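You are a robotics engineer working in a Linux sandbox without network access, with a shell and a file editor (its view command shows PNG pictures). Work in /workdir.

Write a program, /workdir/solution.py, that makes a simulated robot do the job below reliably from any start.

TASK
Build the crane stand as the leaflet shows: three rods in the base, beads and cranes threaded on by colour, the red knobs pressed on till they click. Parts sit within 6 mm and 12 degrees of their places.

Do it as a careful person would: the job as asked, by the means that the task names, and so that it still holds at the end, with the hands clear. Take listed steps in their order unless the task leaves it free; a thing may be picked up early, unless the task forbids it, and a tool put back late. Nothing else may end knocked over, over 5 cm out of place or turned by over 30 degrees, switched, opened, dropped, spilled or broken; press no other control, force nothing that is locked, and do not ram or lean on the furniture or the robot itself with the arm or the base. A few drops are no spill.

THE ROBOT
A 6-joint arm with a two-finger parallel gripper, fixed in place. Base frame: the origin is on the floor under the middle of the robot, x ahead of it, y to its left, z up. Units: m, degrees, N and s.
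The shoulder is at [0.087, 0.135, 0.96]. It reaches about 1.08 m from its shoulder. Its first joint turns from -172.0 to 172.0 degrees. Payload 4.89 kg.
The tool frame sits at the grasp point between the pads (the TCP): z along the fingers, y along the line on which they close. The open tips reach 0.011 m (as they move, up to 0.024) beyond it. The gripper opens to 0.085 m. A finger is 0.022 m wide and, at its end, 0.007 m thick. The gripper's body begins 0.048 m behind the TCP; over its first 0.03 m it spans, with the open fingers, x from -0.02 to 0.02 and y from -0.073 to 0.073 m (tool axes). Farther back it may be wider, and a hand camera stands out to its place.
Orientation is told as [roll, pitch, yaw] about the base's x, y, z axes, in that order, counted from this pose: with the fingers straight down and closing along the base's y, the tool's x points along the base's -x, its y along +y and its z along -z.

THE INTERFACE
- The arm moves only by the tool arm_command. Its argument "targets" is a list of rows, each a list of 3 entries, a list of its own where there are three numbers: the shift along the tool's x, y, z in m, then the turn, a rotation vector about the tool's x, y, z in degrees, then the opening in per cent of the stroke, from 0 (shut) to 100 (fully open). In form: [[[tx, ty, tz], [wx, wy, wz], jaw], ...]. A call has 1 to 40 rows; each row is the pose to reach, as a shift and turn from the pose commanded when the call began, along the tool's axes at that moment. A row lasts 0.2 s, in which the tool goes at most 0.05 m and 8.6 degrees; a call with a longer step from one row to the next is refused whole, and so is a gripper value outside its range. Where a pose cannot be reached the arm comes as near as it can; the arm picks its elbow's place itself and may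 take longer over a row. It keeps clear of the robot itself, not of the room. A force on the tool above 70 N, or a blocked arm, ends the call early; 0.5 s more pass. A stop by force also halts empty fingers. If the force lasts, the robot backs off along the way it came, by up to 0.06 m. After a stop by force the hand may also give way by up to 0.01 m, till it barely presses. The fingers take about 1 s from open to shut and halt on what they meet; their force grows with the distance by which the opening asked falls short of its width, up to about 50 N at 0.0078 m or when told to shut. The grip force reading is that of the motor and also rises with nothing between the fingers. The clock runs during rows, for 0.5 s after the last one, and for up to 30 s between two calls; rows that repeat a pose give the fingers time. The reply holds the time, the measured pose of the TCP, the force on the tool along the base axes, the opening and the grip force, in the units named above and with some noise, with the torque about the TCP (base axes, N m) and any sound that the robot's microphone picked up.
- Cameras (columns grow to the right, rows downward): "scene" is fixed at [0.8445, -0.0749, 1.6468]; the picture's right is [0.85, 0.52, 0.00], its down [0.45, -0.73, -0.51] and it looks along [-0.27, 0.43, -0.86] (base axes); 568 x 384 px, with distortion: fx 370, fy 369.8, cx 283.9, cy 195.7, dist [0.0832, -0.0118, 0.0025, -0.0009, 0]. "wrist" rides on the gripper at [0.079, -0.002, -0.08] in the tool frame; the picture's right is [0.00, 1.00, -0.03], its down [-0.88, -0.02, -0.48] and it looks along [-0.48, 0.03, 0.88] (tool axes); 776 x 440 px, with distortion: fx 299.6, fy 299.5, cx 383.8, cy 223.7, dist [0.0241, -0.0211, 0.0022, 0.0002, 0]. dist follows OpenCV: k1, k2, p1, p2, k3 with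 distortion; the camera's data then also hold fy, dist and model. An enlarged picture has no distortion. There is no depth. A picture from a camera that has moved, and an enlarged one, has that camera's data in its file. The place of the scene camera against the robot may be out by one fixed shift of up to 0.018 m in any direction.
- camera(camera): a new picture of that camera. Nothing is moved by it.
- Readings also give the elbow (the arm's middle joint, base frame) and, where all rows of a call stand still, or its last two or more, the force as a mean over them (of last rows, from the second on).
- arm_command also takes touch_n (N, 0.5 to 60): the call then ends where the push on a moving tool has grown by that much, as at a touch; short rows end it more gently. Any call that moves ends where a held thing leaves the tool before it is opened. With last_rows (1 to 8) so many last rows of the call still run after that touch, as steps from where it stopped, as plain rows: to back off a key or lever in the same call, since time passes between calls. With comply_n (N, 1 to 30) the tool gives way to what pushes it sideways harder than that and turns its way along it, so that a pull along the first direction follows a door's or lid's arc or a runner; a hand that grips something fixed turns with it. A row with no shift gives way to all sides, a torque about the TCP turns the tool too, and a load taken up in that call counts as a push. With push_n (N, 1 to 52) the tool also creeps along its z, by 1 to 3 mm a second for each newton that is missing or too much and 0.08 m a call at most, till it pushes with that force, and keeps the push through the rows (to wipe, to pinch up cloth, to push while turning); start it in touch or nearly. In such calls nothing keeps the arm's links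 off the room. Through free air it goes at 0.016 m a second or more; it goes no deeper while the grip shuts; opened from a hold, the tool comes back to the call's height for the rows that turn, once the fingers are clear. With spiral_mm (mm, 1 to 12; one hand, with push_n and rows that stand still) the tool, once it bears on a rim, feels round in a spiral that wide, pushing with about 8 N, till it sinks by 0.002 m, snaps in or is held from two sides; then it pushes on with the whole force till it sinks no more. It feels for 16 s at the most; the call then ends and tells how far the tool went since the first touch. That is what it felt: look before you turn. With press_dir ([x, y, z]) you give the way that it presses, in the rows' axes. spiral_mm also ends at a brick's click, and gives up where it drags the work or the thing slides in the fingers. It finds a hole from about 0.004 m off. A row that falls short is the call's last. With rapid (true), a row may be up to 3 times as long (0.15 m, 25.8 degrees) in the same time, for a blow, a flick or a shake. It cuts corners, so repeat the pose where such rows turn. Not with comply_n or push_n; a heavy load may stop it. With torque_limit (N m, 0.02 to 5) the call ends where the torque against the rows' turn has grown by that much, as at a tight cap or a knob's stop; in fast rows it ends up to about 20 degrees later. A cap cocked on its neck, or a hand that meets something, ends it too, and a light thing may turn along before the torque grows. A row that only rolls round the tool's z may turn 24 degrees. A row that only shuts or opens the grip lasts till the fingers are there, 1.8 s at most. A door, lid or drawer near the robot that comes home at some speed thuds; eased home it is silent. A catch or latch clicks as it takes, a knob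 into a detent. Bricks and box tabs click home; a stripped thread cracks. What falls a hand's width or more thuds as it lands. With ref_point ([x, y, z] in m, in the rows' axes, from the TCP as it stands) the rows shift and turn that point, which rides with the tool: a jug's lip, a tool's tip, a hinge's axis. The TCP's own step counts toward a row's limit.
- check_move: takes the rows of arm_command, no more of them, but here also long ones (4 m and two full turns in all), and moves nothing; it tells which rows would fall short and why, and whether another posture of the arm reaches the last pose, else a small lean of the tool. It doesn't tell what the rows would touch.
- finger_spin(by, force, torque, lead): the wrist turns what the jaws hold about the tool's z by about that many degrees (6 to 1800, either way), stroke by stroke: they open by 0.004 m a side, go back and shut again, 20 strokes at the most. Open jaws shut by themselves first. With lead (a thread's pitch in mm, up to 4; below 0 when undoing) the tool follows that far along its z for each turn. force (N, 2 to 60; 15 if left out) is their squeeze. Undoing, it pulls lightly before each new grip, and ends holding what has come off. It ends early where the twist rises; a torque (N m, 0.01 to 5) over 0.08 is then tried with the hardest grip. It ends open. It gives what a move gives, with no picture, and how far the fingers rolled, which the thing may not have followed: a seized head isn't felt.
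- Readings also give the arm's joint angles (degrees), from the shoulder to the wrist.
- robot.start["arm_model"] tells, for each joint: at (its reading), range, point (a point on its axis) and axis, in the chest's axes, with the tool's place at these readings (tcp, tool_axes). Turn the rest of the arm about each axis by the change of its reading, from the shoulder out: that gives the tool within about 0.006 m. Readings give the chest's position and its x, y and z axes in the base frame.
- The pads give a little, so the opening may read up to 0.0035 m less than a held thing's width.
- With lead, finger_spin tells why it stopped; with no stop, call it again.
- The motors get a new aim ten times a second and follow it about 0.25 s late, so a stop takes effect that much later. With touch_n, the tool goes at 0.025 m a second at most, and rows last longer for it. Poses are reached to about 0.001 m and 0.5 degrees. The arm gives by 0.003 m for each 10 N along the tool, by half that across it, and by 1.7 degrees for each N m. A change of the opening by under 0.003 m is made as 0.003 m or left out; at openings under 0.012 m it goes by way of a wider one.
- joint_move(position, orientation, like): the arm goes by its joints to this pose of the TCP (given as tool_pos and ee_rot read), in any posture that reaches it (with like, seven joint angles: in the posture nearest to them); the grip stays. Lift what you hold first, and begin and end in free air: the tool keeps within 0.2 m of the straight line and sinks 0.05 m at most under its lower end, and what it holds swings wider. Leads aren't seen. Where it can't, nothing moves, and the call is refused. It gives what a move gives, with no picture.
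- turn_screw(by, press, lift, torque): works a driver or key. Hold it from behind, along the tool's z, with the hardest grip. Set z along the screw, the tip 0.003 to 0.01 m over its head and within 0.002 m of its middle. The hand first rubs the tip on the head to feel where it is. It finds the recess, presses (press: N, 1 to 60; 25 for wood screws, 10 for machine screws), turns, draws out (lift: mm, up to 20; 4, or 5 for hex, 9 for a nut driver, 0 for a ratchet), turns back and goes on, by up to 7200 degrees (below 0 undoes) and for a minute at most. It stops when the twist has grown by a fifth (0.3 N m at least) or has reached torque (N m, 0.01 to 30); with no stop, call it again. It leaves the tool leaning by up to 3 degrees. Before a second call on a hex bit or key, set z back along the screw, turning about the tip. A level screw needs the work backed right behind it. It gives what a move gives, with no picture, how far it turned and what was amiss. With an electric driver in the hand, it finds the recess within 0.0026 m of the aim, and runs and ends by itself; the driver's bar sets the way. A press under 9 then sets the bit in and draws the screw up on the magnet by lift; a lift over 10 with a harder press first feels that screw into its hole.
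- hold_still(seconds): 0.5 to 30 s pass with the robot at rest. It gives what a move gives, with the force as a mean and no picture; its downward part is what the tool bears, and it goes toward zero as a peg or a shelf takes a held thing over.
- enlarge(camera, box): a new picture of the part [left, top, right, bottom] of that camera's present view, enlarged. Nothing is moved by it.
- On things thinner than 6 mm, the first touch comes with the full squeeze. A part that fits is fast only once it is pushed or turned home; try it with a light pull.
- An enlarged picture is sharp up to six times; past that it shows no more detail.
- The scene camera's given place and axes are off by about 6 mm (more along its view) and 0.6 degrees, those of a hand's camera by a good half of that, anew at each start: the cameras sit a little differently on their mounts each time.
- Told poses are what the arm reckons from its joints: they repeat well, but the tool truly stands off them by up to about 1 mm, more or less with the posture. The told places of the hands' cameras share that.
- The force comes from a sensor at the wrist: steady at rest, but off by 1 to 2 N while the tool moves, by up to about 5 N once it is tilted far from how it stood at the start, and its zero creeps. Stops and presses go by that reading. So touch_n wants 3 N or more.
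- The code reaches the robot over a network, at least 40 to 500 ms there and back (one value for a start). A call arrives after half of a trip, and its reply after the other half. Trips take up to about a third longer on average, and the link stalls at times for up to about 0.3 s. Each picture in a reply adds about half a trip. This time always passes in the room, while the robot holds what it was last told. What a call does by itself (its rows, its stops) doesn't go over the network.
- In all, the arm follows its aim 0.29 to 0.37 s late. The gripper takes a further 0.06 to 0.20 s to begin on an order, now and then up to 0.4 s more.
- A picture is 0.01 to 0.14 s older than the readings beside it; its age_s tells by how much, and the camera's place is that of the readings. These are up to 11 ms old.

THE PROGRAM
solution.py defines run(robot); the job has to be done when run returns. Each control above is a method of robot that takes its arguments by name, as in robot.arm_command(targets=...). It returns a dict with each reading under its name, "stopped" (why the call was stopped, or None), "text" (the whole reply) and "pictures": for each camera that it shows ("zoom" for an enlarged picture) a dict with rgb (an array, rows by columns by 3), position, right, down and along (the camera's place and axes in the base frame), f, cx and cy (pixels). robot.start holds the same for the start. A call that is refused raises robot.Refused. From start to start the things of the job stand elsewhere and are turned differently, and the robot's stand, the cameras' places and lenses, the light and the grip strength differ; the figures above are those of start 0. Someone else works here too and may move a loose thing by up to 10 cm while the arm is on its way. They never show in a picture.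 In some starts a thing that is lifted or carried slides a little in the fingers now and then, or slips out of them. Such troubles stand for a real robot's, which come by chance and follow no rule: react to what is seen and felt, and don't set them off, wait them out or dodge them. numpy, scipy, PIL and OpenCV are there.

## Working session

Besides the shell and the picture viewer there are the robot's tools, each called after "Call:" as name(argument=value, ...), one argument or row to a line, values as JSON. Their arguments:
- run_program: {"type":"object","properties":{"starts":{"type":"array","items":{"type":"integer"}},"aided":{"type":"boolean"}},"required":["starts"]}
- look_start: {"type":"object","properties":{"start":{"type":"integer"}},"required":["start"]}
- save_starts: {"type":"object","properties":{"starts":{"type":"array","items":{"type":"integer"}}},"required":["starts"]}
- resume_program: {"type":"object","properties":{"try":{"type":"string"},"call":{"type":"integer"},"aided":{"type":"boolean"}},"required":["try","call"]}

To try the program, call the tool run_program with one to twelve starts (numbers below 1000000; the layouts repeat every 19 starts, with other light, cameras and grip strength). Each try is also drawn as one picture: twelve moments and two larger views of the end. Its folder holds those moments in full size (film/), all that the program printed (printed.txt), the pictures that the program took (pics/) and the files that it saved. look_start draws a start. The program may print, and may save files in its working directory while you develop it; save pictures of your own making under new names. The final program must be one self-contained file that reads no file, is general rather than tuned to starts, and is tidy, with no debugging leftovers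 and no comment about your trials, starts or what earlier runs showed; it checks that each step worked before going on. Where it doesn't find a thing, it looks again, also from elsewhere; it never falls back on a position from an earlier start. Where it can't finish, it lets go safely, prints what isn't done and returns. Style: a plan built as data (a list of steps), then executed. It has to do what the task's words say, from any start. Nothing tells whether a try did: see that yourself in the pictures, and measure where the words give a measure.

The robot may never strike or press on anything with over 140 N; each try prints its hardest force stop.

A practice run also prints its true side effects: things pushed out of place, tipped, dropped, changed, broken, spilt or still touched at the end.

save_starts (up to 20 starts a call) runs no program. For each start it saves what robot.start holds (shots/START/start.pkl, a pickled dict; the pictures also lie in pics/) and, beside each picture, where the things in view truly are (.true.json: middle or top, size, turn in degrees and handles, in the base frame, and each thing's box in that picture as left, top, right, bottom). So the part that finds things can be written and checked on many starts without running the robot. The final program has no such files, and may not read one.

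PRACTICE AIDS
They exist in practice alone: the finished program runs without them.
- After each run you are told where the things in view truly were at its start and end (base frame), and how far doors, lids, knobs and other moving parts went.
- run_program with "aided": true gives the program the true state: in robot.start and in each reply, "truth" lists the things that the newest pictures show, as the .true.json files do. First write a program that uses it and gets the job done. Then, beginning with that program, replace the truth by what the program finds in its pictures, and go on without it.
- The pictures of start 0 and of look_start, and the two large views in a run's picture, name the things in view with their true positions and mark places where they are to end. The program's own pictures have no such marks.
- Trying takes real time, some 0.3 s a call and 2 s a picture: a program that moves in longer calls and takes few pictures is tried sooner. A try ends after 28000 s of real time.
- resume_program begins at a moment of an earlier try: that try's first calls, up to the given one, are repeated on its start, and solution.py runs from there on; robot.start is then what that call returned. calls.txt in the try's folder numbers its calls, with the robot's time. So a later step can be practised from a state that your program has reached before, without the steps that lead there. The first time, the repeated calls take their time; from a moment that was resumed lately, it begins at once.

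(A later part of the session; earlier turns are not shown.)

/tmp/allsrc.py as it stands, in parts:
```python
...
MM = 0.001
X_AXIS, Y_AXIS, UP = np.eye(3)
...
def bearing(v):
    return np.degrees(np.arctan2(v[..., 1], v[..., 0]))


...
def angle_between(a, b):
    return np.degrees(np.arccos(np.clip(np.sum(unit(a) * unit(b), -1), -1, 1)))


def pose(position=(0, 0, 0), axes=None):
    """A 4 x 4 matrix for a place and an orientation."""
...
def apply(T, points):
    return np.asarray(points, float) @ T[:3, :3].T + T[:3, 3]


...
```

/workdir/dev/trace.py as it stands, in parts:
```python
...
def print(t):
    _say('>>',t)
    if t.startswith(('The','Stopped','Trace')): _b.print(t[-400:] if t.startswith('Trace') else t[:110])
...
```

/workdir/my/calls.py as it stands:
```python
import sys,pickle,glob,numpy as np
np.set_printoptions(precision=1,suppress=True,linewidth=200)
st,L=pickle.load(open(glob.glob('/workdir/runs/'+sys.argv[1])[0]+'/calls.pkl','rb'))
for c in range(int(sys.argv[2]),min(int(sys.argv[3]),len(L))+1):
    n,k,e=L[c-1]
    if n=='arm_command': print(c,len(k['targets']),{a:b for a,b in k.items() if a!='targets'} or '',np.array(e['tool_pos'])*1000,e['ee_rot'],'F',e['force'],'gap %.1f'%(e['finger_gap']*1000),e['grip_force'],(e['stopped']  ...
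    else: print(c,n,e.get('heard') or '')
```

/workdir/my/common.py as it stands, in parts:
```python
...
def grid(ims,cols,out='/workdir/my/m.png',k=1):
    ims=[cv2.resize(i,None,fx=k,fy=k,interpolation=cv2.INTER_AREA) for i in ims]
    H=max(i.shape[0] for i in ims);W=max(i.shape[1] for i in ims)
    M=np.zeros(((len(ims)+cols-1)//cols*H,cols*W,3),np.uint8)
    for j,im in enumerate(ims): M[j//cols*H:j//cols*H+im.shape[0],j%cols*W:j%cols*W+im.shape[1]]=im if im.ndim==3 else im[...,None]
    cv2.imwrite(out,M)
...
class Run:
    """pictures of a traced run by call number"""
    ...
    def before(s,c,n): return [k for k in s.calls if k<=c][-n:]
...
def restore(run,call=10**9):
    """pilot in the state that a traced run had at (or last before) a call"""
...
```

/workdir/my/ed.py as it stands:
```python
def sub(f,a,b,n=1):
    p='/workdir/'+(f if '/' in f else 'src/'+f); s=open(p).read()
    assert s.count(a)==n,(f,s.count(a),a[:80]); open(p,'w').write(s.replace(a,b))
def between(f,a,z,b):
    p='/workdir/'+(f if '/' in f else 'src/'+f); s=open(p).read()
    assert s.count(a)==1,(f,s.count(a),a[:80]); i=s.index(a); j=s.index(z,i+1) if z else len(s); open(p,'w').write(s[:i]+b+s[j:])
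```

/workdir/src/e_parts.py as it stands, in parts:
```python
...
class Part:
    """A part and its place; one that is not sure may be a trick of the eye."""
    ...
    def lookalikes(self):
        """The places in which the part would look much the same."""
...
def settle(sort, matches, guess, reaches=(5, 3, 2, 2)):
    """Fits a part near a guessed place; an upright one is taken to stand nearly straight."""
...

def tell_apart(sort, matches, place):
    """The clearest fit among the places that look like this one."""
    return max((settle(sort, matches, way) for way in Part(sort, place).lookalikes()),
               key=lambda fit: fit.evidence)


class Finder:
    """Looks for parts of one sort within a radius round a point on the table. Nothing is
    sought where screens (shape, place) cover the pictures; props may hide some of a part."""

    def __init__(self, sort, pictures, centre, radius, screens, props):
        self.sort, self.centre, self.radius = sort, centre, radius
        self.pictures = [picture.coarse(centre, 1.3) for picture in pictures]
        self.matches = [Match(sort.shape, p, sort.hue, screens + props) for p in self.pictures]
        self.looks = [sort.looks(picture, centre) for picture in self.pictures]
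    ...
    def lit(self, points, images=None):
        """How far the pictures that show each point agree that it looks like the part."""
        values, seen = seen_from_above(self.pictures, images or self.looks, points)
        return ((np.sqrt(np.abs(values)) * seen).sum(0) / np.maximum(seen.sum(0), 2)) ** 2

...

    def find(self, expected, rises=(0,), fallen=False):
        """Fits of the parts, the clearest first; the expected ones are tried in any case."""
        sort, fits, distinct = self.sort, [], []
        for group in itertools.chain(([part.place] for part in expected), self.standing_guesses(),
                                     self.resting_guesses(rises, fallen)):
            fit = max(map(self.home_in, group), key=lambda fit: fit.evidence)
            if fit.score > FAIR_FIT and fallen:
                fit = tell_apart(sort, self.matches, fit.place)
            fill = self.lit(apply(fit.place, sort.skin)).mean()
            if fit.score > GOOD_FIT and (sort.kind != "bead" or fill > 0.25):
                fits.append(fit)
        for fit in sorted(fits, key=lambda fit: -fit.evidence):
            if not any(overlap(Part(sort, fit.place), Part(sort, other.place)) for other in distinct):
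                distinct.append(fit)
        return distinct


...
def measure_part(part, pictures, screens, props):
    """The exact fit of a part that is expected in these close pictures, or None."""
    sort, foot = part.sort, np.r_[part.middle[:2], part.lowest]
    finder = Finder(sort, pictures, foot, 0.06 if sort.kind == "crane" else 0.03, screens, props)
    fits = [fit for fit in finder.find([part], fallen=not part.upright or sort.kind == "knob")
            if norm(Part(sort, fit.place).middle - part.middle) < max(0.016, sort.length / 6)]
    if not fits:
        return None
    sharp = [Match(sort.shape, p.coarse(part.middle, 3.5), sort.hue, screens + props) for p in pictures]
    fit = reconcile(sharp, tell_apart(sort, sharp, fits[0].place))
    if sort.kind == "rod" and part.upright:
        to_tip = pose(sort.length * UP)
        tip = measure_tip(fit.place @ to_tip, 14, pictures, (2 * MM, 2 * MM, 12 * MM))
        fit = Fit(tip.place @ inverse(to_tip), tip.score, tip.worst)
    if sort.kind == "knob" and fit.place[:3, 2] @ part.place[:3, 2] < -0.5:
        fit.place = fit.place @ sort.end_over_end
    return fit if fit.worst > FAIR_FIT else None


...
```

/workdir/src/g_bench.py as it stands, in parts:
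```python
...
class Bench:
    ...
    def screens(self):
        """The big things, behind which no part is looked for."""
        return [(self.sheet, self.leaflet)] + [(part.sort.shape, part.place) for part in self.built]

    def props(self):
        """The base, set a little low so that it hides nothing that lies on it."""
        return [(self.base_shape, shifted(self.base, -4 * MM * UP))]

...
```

```bash
cd /workdir && ls -t runs | head -1; sed -E 's/ +/ /g' runs/$(ls -t runs | head -1)/trace.txt | cut -c1-140 | sed 's/bea6.*//' | head -50
```

```text
025_start1007
[1 1s] colours ['red', 'yellow', 'blue', 'purple', 'orange', 'green']
[1 1s] base score 1.0528364469667082
[1 1s] STEP put the rod (right)
[7 5s] measure rod score 0.77/0.66 at [843.63 483.22 746.58] lean 86.6 yaw 100.3 moved [-0.56 -0.51 1.55]
[7 6s] >> shove rod [ 19.92 227.06 -15.42] lean 24 by [-38.65 -52.26 0. ]
[11 6s] ! stopped in row 12: the force on the tool changed by as much as was ask None [-0.8 -0.1 0.3] [845.2 462.8 766.3]
[22 10s] register [0.79 0.53 0.75] rod0 
[22 16s] register [0.79 0.53 0.75] rod1* 
[22 16s] >> put the rod (right): it had to be pushed into the open
[28 20s] measure rod score 0.80/0.78 at [846.25 481.91 749.86] lean 91.7 yaw -32.7 moved [ 2.86 -0.61 -0.99]
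[28 22s] >> shove rod [ 22.37 229.3 -18.73] lean 24 by [ 51.58 -39.55 0. ]
[32 22s] ! stopped in row 9: the force on the tool changed by as much as was aske None [-0.5 0. 1.3] [833.9 474.1 769.1]
[43 25s] register [0.79 0.53 0.75] rod0 
[43 30s] register [0.79 0.53 0.75] rod1* 
[43 30s] >> put the rod (right): it had to be pushed into the open
[49 33s] measure rod score 0.76/0.59 at [844.67 483.26 746.03] lean 90.4 yaw -113.4 moved [ 0.14 -0.18 -0.72]
[49 35s] >> shove rod [ 20.26 229.18 -20.96] lean 24 by [-24.85 -60.06 0. ]
[52 35s] ! stopped in row 34: the force on the tool changed by as much as was ask None [-2. -0.8 0.8] [853.7 464.9 774.8]
[61 38s] register [0.79 0.53 0.75] rod0 
[61 45s] register [0.79 0.53 0.75] rod1* 
[61 45s] >> put the rod (right): it had to be pushed into the open
[67 49s] measure rod score 0.66/0.62 at [845.4 483.96 745.06] lean 94.0 yaw -42.8 moved [ 1.05 1.52 -4.83]
[67 51s] >> shove rod [ 20.4 230.19 -26.51] lean 24 by [-39.55 -51.58 0. ]
[70 51s] ! stopped in row 17: the force on the tool changed by as much as was ask None [-1.4 -0.4 0.1] [854.3 458.9 769.2]
[79 55s] register [0.79 0.53 0.75] rod0 
[79 61s] register [0.79 0.53 0.75] rod1* 
[79 61s] >> put the rod (right): it had to be pushed into the open
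[85 65s] measure rod score 0.55/0.51 at [847.91 477.71 752.2 ] lean 95.3 yaw -100.9 moved [ 4.84 -4.04 0.62]
[85 67s] >> shove rod [ 26.75 228.94 -21.03] lean 0 by [-34.77 -3.97 0. ]
[89 67s] ! stopped in row 6: the force on the tool changed by as much as was aske None [ 0.3 -0.6 -0.4] [846.1 454.2 764. ]
[100 71s] register [0.79 0.53 0.75] rod0 
[100 77s] register [0.79 0.53 0.75] rod1* 
[100 77s] >> put the rod (right): it had to be pushed into the open
[106 81s] measure rod score 0.74/0.58 at [844.96 483.6 746.2 ] lean 90.9 yaw -103.4 moved [-15.3 4.85 9.79]
[106 83s] >> shove rod [ 20.34 228.63 -21.41] lean 41 by [-17.84 -24.12 0. ]
[109 83s] ! stopped in row 17: the force on the tool changed by as much as was ask None [-1. -0.4 0. ] [849.5 471.3 771.4]
[118 87s] register [0.79 0.53 0.75] rod0 
[118 93s] register [0.79 0.53 0.75] rod1* 
[118 93s] >> put the rod (right): it had to be pushed into the open
[124 97s] measure rod score 0.62/0.56 at [849.27 482.32 739.67] lean 89.5 yaw 51.9 moved [ 3.88 -0.83 -4.1 ]
[124 99s] >> shove rod [ 24.22 230.57 -26.13] lean 24 by [-36.68 -15.96 0. ]
[128 99s] ! stopped in row 6: the force on the tool changed by as much as was aske None [-0.8 0.2 -0.3] [846.3 460.8 763.5]
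[139 103s] register [0.79 0.53 0.75] rod0 
[139 110s] register [0.79 0.53 0.75] rod1* 
[139 110s] >> put the rod (right): it had to be pushed into the open
[145 114s] measure rod score 0.50/0.48 at [714.96 593.31 742.02] lean 89.5 yaw 49.2 moved [-12.64 16.4 -13.64]
[145 116s] >> shove rod [ -2.28 226.23 -23.73] lean 0 by [ 60.49 -23.8 0. ]
[149 116s] ! stopped in row 7: the force on the tool changed by as much as was aske None [ 0. -0.9 -0.4] [694.2 598.6 763.8]
[160 119s] register [0.77 0.55 0.75] rod0 
[160 125s] register [0.77 0.55 0.75] rod1* 
```

```bash
cd /workdir/my && python calls.py 025_start1007 8 15 | cut -c1-120; python -c "
from common import *
d='/workdir/runs/025_start1007/'
grid([cv2.imread(d+'ov_%03d_m_rod.jpg'%c) for c in (7,49,145)],1,k=.8)"; grep -E 'measure|take |shove|met' ../runs/025_start1007/trace.txt | sed -E 's/ +/ /g' | cut -c1-110 | tail -14
```

```text
8 2  [776.3 484.3 959.2] [0.0, -12.0, 76.1] F [-0.5, 0.1, -0.2] gap 0.0 67.5  
9 7  [844.7 462.6 822.7] [0.1, -25.2, 65.1] F [-1.3, 0.0, -0.2] gap 0.0 67.3  
10 17 {'touch_n': 5.0} [845.3 462.9 773. ] [0.1, -25.2, 65.1] F [-1.1, -0.4, 0.0] gap 0.0 66.7  
11 13 {'touch_n': 5.0} [845.2 462.8 766.3] [0.1, -25.2, 65.1] F [-0.8, -0.1, 0.3] gap 0.0 66.9 in row 12: the force on t
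12 1  [845.1 462.6 767.2] [0.1, -25.2, 65.1] F [-1.0, 0.2, 0.0] gap 0.0 67.8  
13 26 {'touch_n': 5.0} [780.4 457.5 766.8] [0.1, -25.2, 65.1] F [-0.8, 0.2, 0.0] gap 0.0 67.3  
14 11  [844.6 462.2 768. ] [0.1, -25.1, 65.1] F [-1.7, 0.0, -0.2] gap 0.0 66.9  
15 7  [845.  462.2 822.4] [-0.3, -24.8, 65.2] F [-0.7, -0.2, -0.7] gap 0.0 67.1  
[187 144s] measure rod score 0.59/0.53 at [798.95 527.54 740.37] lean 89.1 yaw -131.9 moved [ 3.46 -0.9 -3.48]
[187 145s] >> shove rod [-42.74 221.33 -24.96] lean 24 by [-37.73 -52.93 0. ]
[208 159s] measure rod score 0.66/0.56 at [794.66 528.85 746.87] lean 92.3 yaw -70.1 moved [-0.09 0.02 1. ]
[208 161s] >> shove rod [-46.67 219.93 -22.51] lean 25 by [ 52.93 -37.73 0. ]
[229 174s] measure rod score 0.65/0.58 at [799.02 525.05 744.77] lean 91.4 yaw -123.3 moved [ 3.69 -2.23 -2.24
[229 176s] >> shove rod [-41.08 221.34 -23.49] lean 42 by [-38.65 -52.26 0. ]
[250 189s] measure rod score 0.66/0.58 at [796.52 527.87 744.24] lean 95.8 yaw -77.6 moved [-1.05 3.67 -4.57]
[250 192s] >> shove rod [-44.76 223.23 -29.58] lean 24 by [64.45 -8.46 0. ]
[268 207s] measure rod score 0.66/0.52 at [795.12 527.85 746.94] lean 92.3 yaw -116.7 moved [-0.14 0.03 -0.19]
[268 209s] >> shove rod [-45.73 220.29 -22.42] lean 24 by [-64.28 -9.63 0. ]
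[289 222s] measure rod score 0.80/0.77 at [795.83 529.62 745.42] lean 92.1 yaw -81.5 moved [ 0.48 0.95 -1.83]
[289 224s] >> shove rod [-46.48 221.3 -23.77] lean 55 by [-37.73 -52.93 0. ]
[311 238s] measure rod score 0.73/0.69 at [796.02 530.04 744.17] lean 93.5 yaw -56.5 moved [ 0.34 0.95 -2.87]
[311 240s] >> shove rod [-46.68 222.37 -26.8 ] lean 24 by [-59.6 -25.94 0. ]
```

View /workdir/my/m.png

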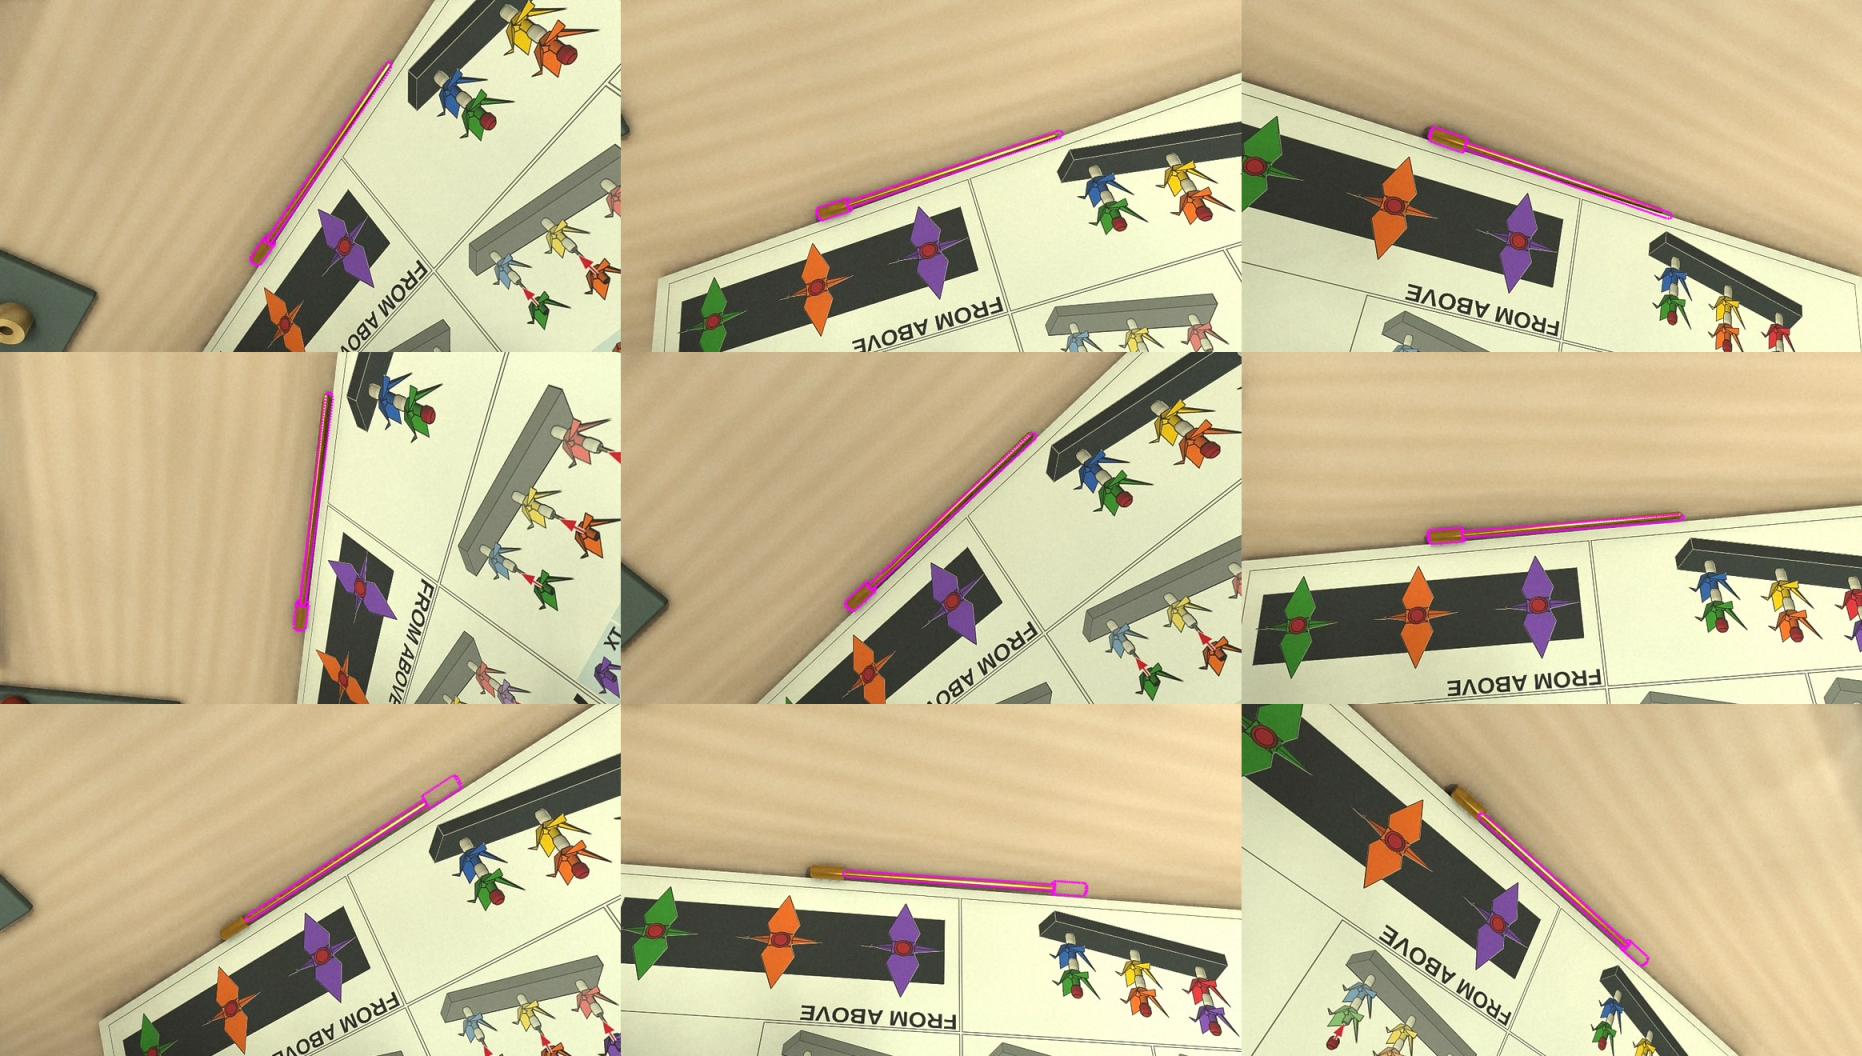

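```bash
cd /workdir/my && export OMP_NUM_THREADS=1 && cat > t6.py <<'E'
from common import *
R=Run('025_start1007'); o=[]
for c in (7,28,49,67,85,106,124,145,187,208,229,250,268,289,311):
    B=restore('025_start1007',c).bench; p=[p for p in B.loose if p.sort.kind=='rod'][0]
    f=measure_part(p,R(*R.before(c,3)),B.screens(),B.props()); t=(.789,.531,.743) if c<130 else (.734,.579,.743)
    o.append('%d '%c+('None' if f is None else '%.2f %s l%d b%d'%(f.score,((Part(p.sort,f.place).middle-t)*1000).round(),angle_between(f.place[:3,2],UP),bearing(f.place[:3,2]))))
print(' | '.join(o))
E
python t6.py; cat > e.py <<'E'
from ed import *
between('e_parts.py','def tell_apart(sort','class Finder','')
sub('e_parts.py','''    def find(self, expected''','''    def tell_apart(self, place, matches):
        """The clearest fit, by edges and colour, among the places that look like this one."""
        sort = self.sort
        axis = np.linspace(0.02, 0.98, 28)[:, None] * sort.length * UP
        return max((settle(sort, matches, way) for way in Part(sort, place).lookalikes()),
                   key=lambda fit: fit.evidence + 600 * self.lit(apply(fit.place, axis)).mean() * (sort.kind == "rod"))

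    def find(self, expected''')
sub('e_parts.py','tell_apart(sort, self.matches, fit.place)','self.tell_apart(fit.place, self.matches)')
sub('e_parts.py','tell_apart(sort, sharp, fits[0].place)','finder.tell_apart(fits[0].place, sharp)')
sub('g_bench.py','''        return [(self.sheet, self.leaflet)] + [''','''        printed = self.leaflet @ pose(7 * MM * Y_AXIS)
        return [(self.sheet, printed)] + [''')
E
python e.py; python t6.py
```

```text
Traceback (most recent call last):
  File "/workdir/my/t6.py", line 2, in <module>
    R=Run('025_start1007'); o=[]
  File "/workdir/my/common.py", line 52, in __init__
    r=R(); r.start=s.start; arm=Arm(r); s.eye=Eye(r,arm); s.arm=arm
                                              ~~~^^^^^^^
  File "/tmp/allsrc.py", line 1169, in __init__
    self.robot, self.arm, self.lens = robot, arm, robot.start["pictures"]["wrist"]
                                                  ~~~~~~~~~~~~~~~~~~~~~~~^^^^^^^^^
KeyError: 'wrist'
Traceback (most recent call last):
  File "/workdir/my/t6.py", line 2, in <module>
    R=Run('025_start1007'); o=[]
  File "/workdir/my/common.py", line 52, in __init__
    r=R(); r.start=s.start; arm=Arm(r); s.eye=Eye(r,arm); s.arm=arm
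                                              ~~~^^^^^^^
  File "/tmp/allsrc.py", line 1170, in __init__
    self.robot, self.arm, self.lens = robot, arm, robot.start["pictures"]["wrist"]
                                                  ~~~~~~~~~~~~~~~~~~~~~~~^^^^^^^^^
KeyError: 'wrist'
```

```bash
cd /workdir && ls && wc -l src/*.py && cat build.sh drop.sh sum.sh && ls my runs | head -120
```

```text
build.sh
dev
drop.sh
my
pics
runs
shots
solution.py
src
start0
sum.sh
   121 src/a_geom.py
   166 src/b_shapes.py
   279 src/c_vision.py
   150 src/d_survey.py
   312 src/e_parts.py
   193 src/f_arm.py
   213 src/g_bench.py
   348 src/h_plan.py
   262 src/i_scout.py
   322 src/j_job.py
  2366 total
#!/bin/bash
# build.sh [final]
cd /workdir
cat src/*.py > solution.py
[ "$1" = final ] || cat dev/trace.py >> solution.py
python -m pyflakes solution.py 2>/dev/null | grep -v "redefinition of unused '_'"; python -c "import ast;ast.parse(open('/workdir/solution.py').read())"; wc -l solution.py
#!/bin/bash
cd /workdir; ./build.sh; sed "s/__KINDS__/'$1'.split(',')/" dev/${2:-e10}.py >> solution.py
#!/bin/bash
for d in runs/$1_*; do echo "== $d"; grep -E '>>|DROP|set down|SLID|FLIP' $d/trace.txt | grep -v 'on purpose' | sed -E 's/ +/ /g; s/\.[0-9]+//g' | cut -c1-${2:-110} | awk '{k=$0; sub(/^\[[0-9]+ [0-9]+s\]/,"",k); if(k==p){n++}else{if(n)print "   x"n+1; n=0; print}; p=k}'; done
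my:
calls.py
common.py
e.py
ed.py
m.png
m2.png
mk_hand.py
mkresume.py
mont.py
replay.py
scenes0.png
scenes12.png
scenes18.png
scenes6.png
show.py
t1.py
t2.py
t3.py
t4.py
t5.py
t6.py
t_base.py
t_chart.py
t_col.py
t_col2.py
t_col3.py
t_cr.py
t_fall.py
t_foot.py
t_hand.py
t_hand2.py
t_knob.py
t_knob2.py
t_knob3.py
t_leaf.py
t_meas.py
t_miss.py
t_ov.py
t_pads.py
t_pads2.py
t_parts.py
t_plan.py
t_reg.py
t_shape.py
t_shove.py
t_shove2.py
t_sift.py
t_slips.py
tri1.py

runs:
002_start14
003_start14
004_start14
005_start14
006_start14
007_start14
008_start14
010_start13
011_start0
011_start12
011_start16
011_start2
011_start4
011_start6
011_start7
011_start9
012_start0
013_start0
014_start1
014_start10
014_start11
014_start15
014_start17
014_start18
014_start23
014_start26
014_start3
014_start35
014_start5
014_start8
017_start1004
017_start1006
017_start1011
017_start1014
017_start1015
017_start1017
017_start1018
017_start1019
017_start18
017_start26
017_start3
017_start35
018_start0
018_start3
018_start5
019_start1
019_start1006
019_start1014
019_start8
020_start1002
020_start1007
020_start13
020_start14
021_start13
021_start14
022_start1002
022_start1007
022_start13
022_start14
023_start0
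023_start1
023_start1007
023_start2
023_start3
023_start4
024_start5
024_start6
024_start7
```

```bash
cd /workdir && cat src/j_job.py
```

```text
# ---------------------------------------------------------------- the job

TOUCH_N, LEAST_PRESS_N, MOST_PRESS_N = 5.0, 12.0, 62.0
STRAIGHT_ENOUGH = 5.0
ATTEMPTS = 16
POST_NAMES = ("left", "middle", "right")
# Where a part is tried, one look after the other (mm, along and across the pads).
FEELERS = [(0, 0)] * 3 + [(2.5, 0), (-2.5, 0), (0, 2.5), (0, -2.5), (4.5, 0), (-4.5, 0)]


@dataclass(frozen=True)
class Step:
    action: str
    part: str
    post: int = None

    def __str__(self):
        where = "" if self.post is None else f" ({POST_NAMES[self.post]})"
        return f"{self.action} the {self.part}{where}"


def make_plan(colours):
    """The leaflet's steps: rods, beads, lower cranes, beads, upper cranes, knobs."""
    def layer(parts):
        return [Step("put", part, post) for post, part in enumerate(parts)]

    cranes, straighten = [f"{colour} crane" for colour in colours], Step("straighten", "cranes")
    knobs = [Step(action, "knob", post) for post in range(3) for action in ("put", "press")]
    return [*layer(["rod"] * 3), *layer(["bead"] * 3), *layer(cranes[:3]), *layer(["bead"] * 3),
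            straighten, *layer(cranes[3:]), *knobs, straighten]


class Builder:
    """Carries out the steps of the plan."""

    def __init__(self, pilot):
        self.pilot, self.bench, self.arm = pilot, pilot.bench, pilot.arm
        self.scout, self.planner = Scout(pilot), Planner(pilot)
        self.load = None
        self.attempt = self.clicks_before = 0
        self.doubts = []

    def do(self, step):
        action = {"put": self.put, "press": self.press, "straighten": self.straighten}[step.action]
        for self.attempt in range(ATTEMPTS):
            try:
                return action(step)
            except Setback as setback:
                print(f"{step}: {setback}")
        raise CannotFinish(f"gave up on: {step}")

    def put(self, step):
        sort, post = self.bench.sorts[step.part], step.post
        try:
            if self.load is None:
                grasp = self.approach(sort, post)
                self.take(grasp)
                if grasp.aside is not None:
                    self.set_down(grasp.aside)
                    raise Setback("it had to be set down for a better grip")
            views = self.insert(post).views[:1]
            self.let_go(self.bench.entry(post)[2])
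        except Slipped:
            self.load, views = None, []
            if norm((self.arm.at[:3, 3] - self.bench.entry(post))[:2]) > 0.04:
                self.scout.search_for([sort], self.arm.at[:3, 3], 4)
                raise
        self.confirm(sort, post, views)

    def choose(self, sort, post):
        """The handiest part of this sort and, if it stands upright, a grasp for it.
        A part that has strayed comes first."""
        scout = self.scout
        if not any(part.sure for part in scout.known(sort)):
            scout.search_for([sort], self.arm.at[:3, 3], 18)
        if not scout.known(sort):
            raise CannotFinish(f"no {sort.name} is to be seen")
        ranks = {part: (not part.sure, not self.bench.has_strayed(part)) for part in scout.known(sort)}
        grasps = {part: self.planner.grasp(part, post) if part.upright else None
                  for part in ranks if ranks[part] == min(ranks.values())}
        return min(grasps.items(), key=lambda option: option[1].cost if option[1] else np.inf)

    def approach(self, sort, post):
        """Goes to a part, measures it from close by and settles on a grasp."""
        part, grasp = self.choose(sort, post)
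        self.scout.sight_cranes_near(part)
        for _ in range(2):
            self.measure(part, grasp)
            planned, grasp = grasp, self.planner.grasp(part, post)
            if grasp is None or self.planner.keeps_failing(part):
                self.shove(part)
            if grasp is None:
                raise Setback("the hand cannot get at it")
            if (not (planned and part.upright)
                    or norm(turn_vector(planned.entry[:3, :3].T @ grasp.entry[:3, :3])) < 35):
                break
        return grasp

    def measure(self, part, grasp):
        bench, pilot, scout, sort = self.bench, self.pilot, self.scout, part.sort
        self.arm.set_gap(grasp.opening if grasp else WIDE_OPEN)
        views = grasp and pilot.viewpoints(grasp.entry, grasp.opening, focus(part))
        if views:
            pictures = scout.pictures_from(views, focus(part), CLOSE_FIELD[sort.kind])
        else:
            size = max(0.125, 1.4 * sort.length)
            views = pilot.lookouts(part.middle, size + 0.1, (0, 25, -25)[self.attempt % 3])
            pictures = scout.pictures_from(views, part.middle, size)
        fit = measure_part(part, pictures, bench.screens(), bench.props()) if len(pictures) > 1 else None
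        if fit:
            part.place = fit.place
        elif not part.sure or not scout.was_lost(part):
            self.lose_sight_of(part, "it is not where it was seen")
        if sort.kind == "knob":
            scout.sight_bore(part, pictures)

    def shove(self, part):
        """Pushes a part that cannot be taken where it lies, if there is room for that."""
        arm, shove = self.arm, self.planner.shove(part)
        if shove is None:
            return
        self.planner.tried.append(shove.hand)
        arm.set_gap(0)
        self.pilot.go(shove.entry)
        thin = part.sort.kind == "rod"
        if arm.follow(straight(arm.aim, shove.start, 3 * MM), touch_n=TOUCH_N) or thin and arm.follow(
                straight(arm.aim, shifted(shove.start, -12 * MM * UP), MM), touch_n=TOUCH_N):
            arm.fly([shifted(arm.aim, MM * UP)])
        start = arm.aim
        if (start - shove.start)[2, 3] < 3 * MM:
            arm.follow(straight(start, shifted(start, (shove.end - shove.start)[:3, 3]), 2.5 * MM),
                       touch_n=TOUCH_N)
            arm.follow(straight(arm.aim, shifted(start, MM * UP), 6 * MM))
        arm.fly(straight(arm.aim, shove.entry, 8 * MM))
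        self.lose_sight_of(part, "it had to be pushed into the open")

    def lose_sight_of(self, part, why):
        self.bench.loose.remove(part)
        self.scout.lost.append(part)
        self.scout.search_for([part.sort], part.middle, 3)
        raise Setback(why)

    def take(self, grasp):
        arm, part, sort, grip = self.arm, grasp.part, grasp.part.sort, grasp.grip
        self.planner.tried.append(grip.hand)
        arm.set_gap(grasp.opening)
        self.pilot.go(grasp.entry)
        nearly = shifted(grip.hand, 4 * MM * unit((grasp.entry - grip.hand)[:3, 3]))
        if arm.follow(straight(arm.aim, nearly, 4 * MM) + straight(nearly, grip.hand, 1.4 * MM),
                      touch_n=TOUCH_N):
            if norm((arm.at - grip.hand)[:3, 3]) > max(grip.slack, 2.5 * MM):
                arm.fly(straight(arm.aim, grasp.entry, 0.01))
                raise Setback("the fingers met something")
            arm.fly([shifted(arm.aim, 0.5 * MM * UP)])
        squeeze = self.bench.mm(GRIPS[sort.kind][2])
        if not any(arm.close_on(size - squeeze) for size in [sort.length] * bool(grip.skew) + [sort.width]):
            arm.set_gap(grasp.opening)
            arm.fly(straight(arm.aim, grasp.entry, 0.01))
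            self.lose_sight_of(part, "the fingers missed it")
        self.planner.tried.clear()
        self.bench.loose.remove(part)
        self.load = Part(sort, grip.held(arm.at))
        freed = shifted(arm.aim, (18 if part.upright else 4) * MM * UP)
        lifted = shifted(grasp.entry, LIFT * UP)
        arm.fly(straight(arm.aim, freed, 5 * MM) + straight(freed, grasp.entry, 0.01)
                + straight(grasp.entry, lifted, 0.01))
        self.check_grip()

    def stance(self, post):
        stance = self.planner.stance(self.load, post)
        if stance is None:
            self.set_down()
            raise Setback("it cannot be brought there in this grip")
        return stance

    def insert(self, post):
        """Brings the held part down into its hole or onto its rod."""
        for feeler in FEELERS:
            self.find_post(post)
            self.scout.sight_load(self.load)
            stance, self.clicks_before = self.stance(post), self.arm.clicks
            if self.lower(stance, post, feeler):
                return stance
        self.set_down()
        raise Setback("it would not go on")

    def find_post(self, post):
        """Measures where the held part goes in: from close by, else from farther off."""
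        scout, kind = self.scout, self.load.sort.kind
        for swerve in (None, None, 0, 25, -25):
            target = self.bench.entry(post) - (0 if kind == "rod" else 0.012) * UP
            views = (self.stance(post).views if swerve is None
                     else self.pilot.lookouts(target, 0.25 + self.load.sort.length, swerve))
            pictures = scout.pictures_from(views, target, 0.11 if kind == "knob" else 0.06, self.load)
            self.check_grip()
            if len(pictures) > 1 and scout.sight_post(post, pictures):
                return
            scout.find_base_again(self.load)
        raise CannotFinish(f"the {POST_NAMES[post]} {'hole' if kind == 'rod' else 'rod'} is not to be seen")

    def check_grip(self):
        if not self.arm.holds():
            raise Slipped("it is no longer in the fingers")

    def lower(self, stance, post, feeler):
        """Whether the part went down as far as it should."""
        arm, bench, sort = self.arm, self.bench, self.load.sort
        entry, seat = bench.entry(post), bench.seat(sort, post)
        depth, hover = (entry - seat)[2] - stance.drop, HOVER * (2 if sort.kind == "rod" else 1)
        last = depth + (1.5 if sort.kind in ("rod", "knob") else -0.5) * MM
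        across = stance.hand[:3, 1]
        aside = np.dot(feeler, [np.cross(across, UP), across]) * MM

        def hand_at(sunk):
            return shifted(stance.hand, entry + aside + sunk * (unit(seat - entry) if sunk > 0 else -UP))

        self.pilot.go(hand_at(-hover), self.load)
        marks = [-hover, -4 * MM, 4 * MM, max(last - 4 * MM, 5 * MM), last]
        arm.follow([hand for a, b, step in zip(marks, marks[1:], (4, 1.5, 5, 1.5))
                    for hand in straight(hand_at(a), hand_at(b), step * MM)], touch_n=TOUCH_N)
        self.check_grip()
        sunk = entry[2] - (arm.at @ self.load.place)[2, 3]
        if sunk > min(depth - 3.5 * MM, 12 * MM):
            return True
        if sort.kind == "rod" and abs(sunk) > 1.5 * MM:
            self.scout.note_touch(self.load, sunk)
        arm.fly(straight(arm.aim, hand_at(min(sunk, 0) - hover), 6 * MM))
        return False

    def let_go(self, height):
        """Opens the fingers and lifts them to above the part and above a height."""
        arm, load = self.arm, self.load
        height = max(height, apply(arm.at @ load.place, load.sort.skin)[:, 2].max())
        self.load = None
        arm.set_gap(max(load.sort.width, arm.gap) + 8 * MM)
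        rise = height + HOVER + 6 * MM - apply(arm.aim, finger_reach(load.sort.width) * UP)[2]
        arm.fly(arm.kinematics.glide(arm.aim, shifted(arm.aim, rise * UP), 0.012))

    def set_down(self, hand=None):
        """Puts the held part on a clearing or, if there is none, on what lies below it."""
        arm, load = self.arm, self.load
        hand = self.planner.setdown(load, arm.aim) if hand is None else hand
        if hand is not None:
            self.pilot.go(shifted(hand, 0.025 * UP), load)
        fall = Part(load.sort, arm.aim @ load.place).lowest - self.bench.table + 4 * MM
        arm.follow(straight(arm.aim, shifted(arm.aim, -fall * UP), 2 * MM), touch_n=TOUCH_N)
        self.bench.loose.append(Part(load.sort, arm.at @ load.place))
        self.let_go(self.bench.table)

    def confirm(self, sort, post, views):
        """Checks that the part sits in its place: from close by, else from the front."""
        bench, scout = self.bench, self.scout
        part = Part(sort, pose(bench.seat(sort, post), bench.base[:3, :3]))
        if (scout.sees_in_place(part, scout.pictures_from(views, focus(part), CLOSE_FIELD[sort.kind]))
                or any(scout.sees_in_place(part, scout.view_posts([post], sides, elevation)[0])
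                       for sides, elevation in (((-20, 20), 45), ((40, -40), 30)))):
            bench.stacks[post].append(part)
            return
        scout.search_for([sort], part.middle, 3)
        raise Setback("it is not seen in its place")

    def press(self, step):
        """Pushes the knob down with the shut fingertips until it has clicked."""
        arm, hand = self.arm, self.planner.press(self.bench.stacks[step.post][-1])
        if hand is None:
            raise CannotFinish("the hand cannot get at the knob")
        arm.set_gap(0)
        self.pilot.go(shifted(hand, HOVER * UP))
        arm.follow(straight(arm.aim, shifted(hand, 3 * MM * UP), 4 * MM))
        unloaded, push = arm.force[2], 0.0
        while (push < (LEAST_PRESS_N if arm.clicks > self.clicks_before else MOST_PRESS_N)
               and (hand - arm.at)[2, 3] < 9 * MM):
            goal = shifted(arm.aim, (hand - arm.at)[:3, 3] * (0.8, 0.8, 0) - 2.5 * MM * UP)
            if arm.follow(straight(arm.aim, goal, 1.3 * MM) + [goal] * 2):
                break
            push = abs(arm.force[2] - unloaded)
        arm.follow(straight(arm.aim, hand, 3 * MM))
        arm.fly(straight(arm.aim, shifted(hand, 0.03 * UP), 8 * MM))
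        if arm.clicks > self.clicks_before:
            return
        if push < LEAST_PRESS_N:
            self.scout.find_base_again()
        if push < MOST_PRESS_N or self.attempt == 0:
            raise Setback("no click was heard")
        self.doubts.append(f"no click was heard from the {POST_NAMES[step.post]} knob")

    def straighten(self, step):
        """Pushes round every crane that has turned on its rod, until all are seen straight."""
        for _ in range(8):
            turns = self.scout.sight_cranes(elevation=(40, 50, 30)[self.attempt % 3])
            crane = max(turns, key=lambda crane: abs(turns[crane]))
            if abs(turns[crane]) < STRAIGHT_ENOUGH:
                return
            poses = self.planner.stroke(crane, turns[crane])
            if poses is None:
                raise Setback(f"the hand cannot get at the {crane.sort.name}")
            self.arm.set_gap(0)
            self.pilot.go(poses[0])
            if self.arm.follow(poses, touch_n=TOUCH_N):
                self.arm.back_off()
        raise Setback(f"the {step.part} are still askew")


def run(robot):
    arm = Arm(robot)
    eye = Eye(robot, arm)
    builder, to_do = None, ["everything"]
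    try:
        bench, overview = survey(arm, eye, robot.start["pictures"]["scene"])
        builder = Builder(Pilot(arm, eye, bench))
        to_do = make_plan(builder.scout.read_colours())
        builder.scout.take_stock(overview)
        while to_do:
            builder.do(to_do[0])
            to_do.pop(0)
        print(", but ".join(["The crane stand is built"] + builder.doubts) + ".")
    except (CannotFinish, Setback, robot.Refused) as trouble:
        print(f"Stopped: {trouble}. Not done: {'; '.join(map(str, to_do))}.")
        with suppress(Setback, robot.Refused):
            if builder and builder.load:
                builder.set_down()
            arm.back_off()
```

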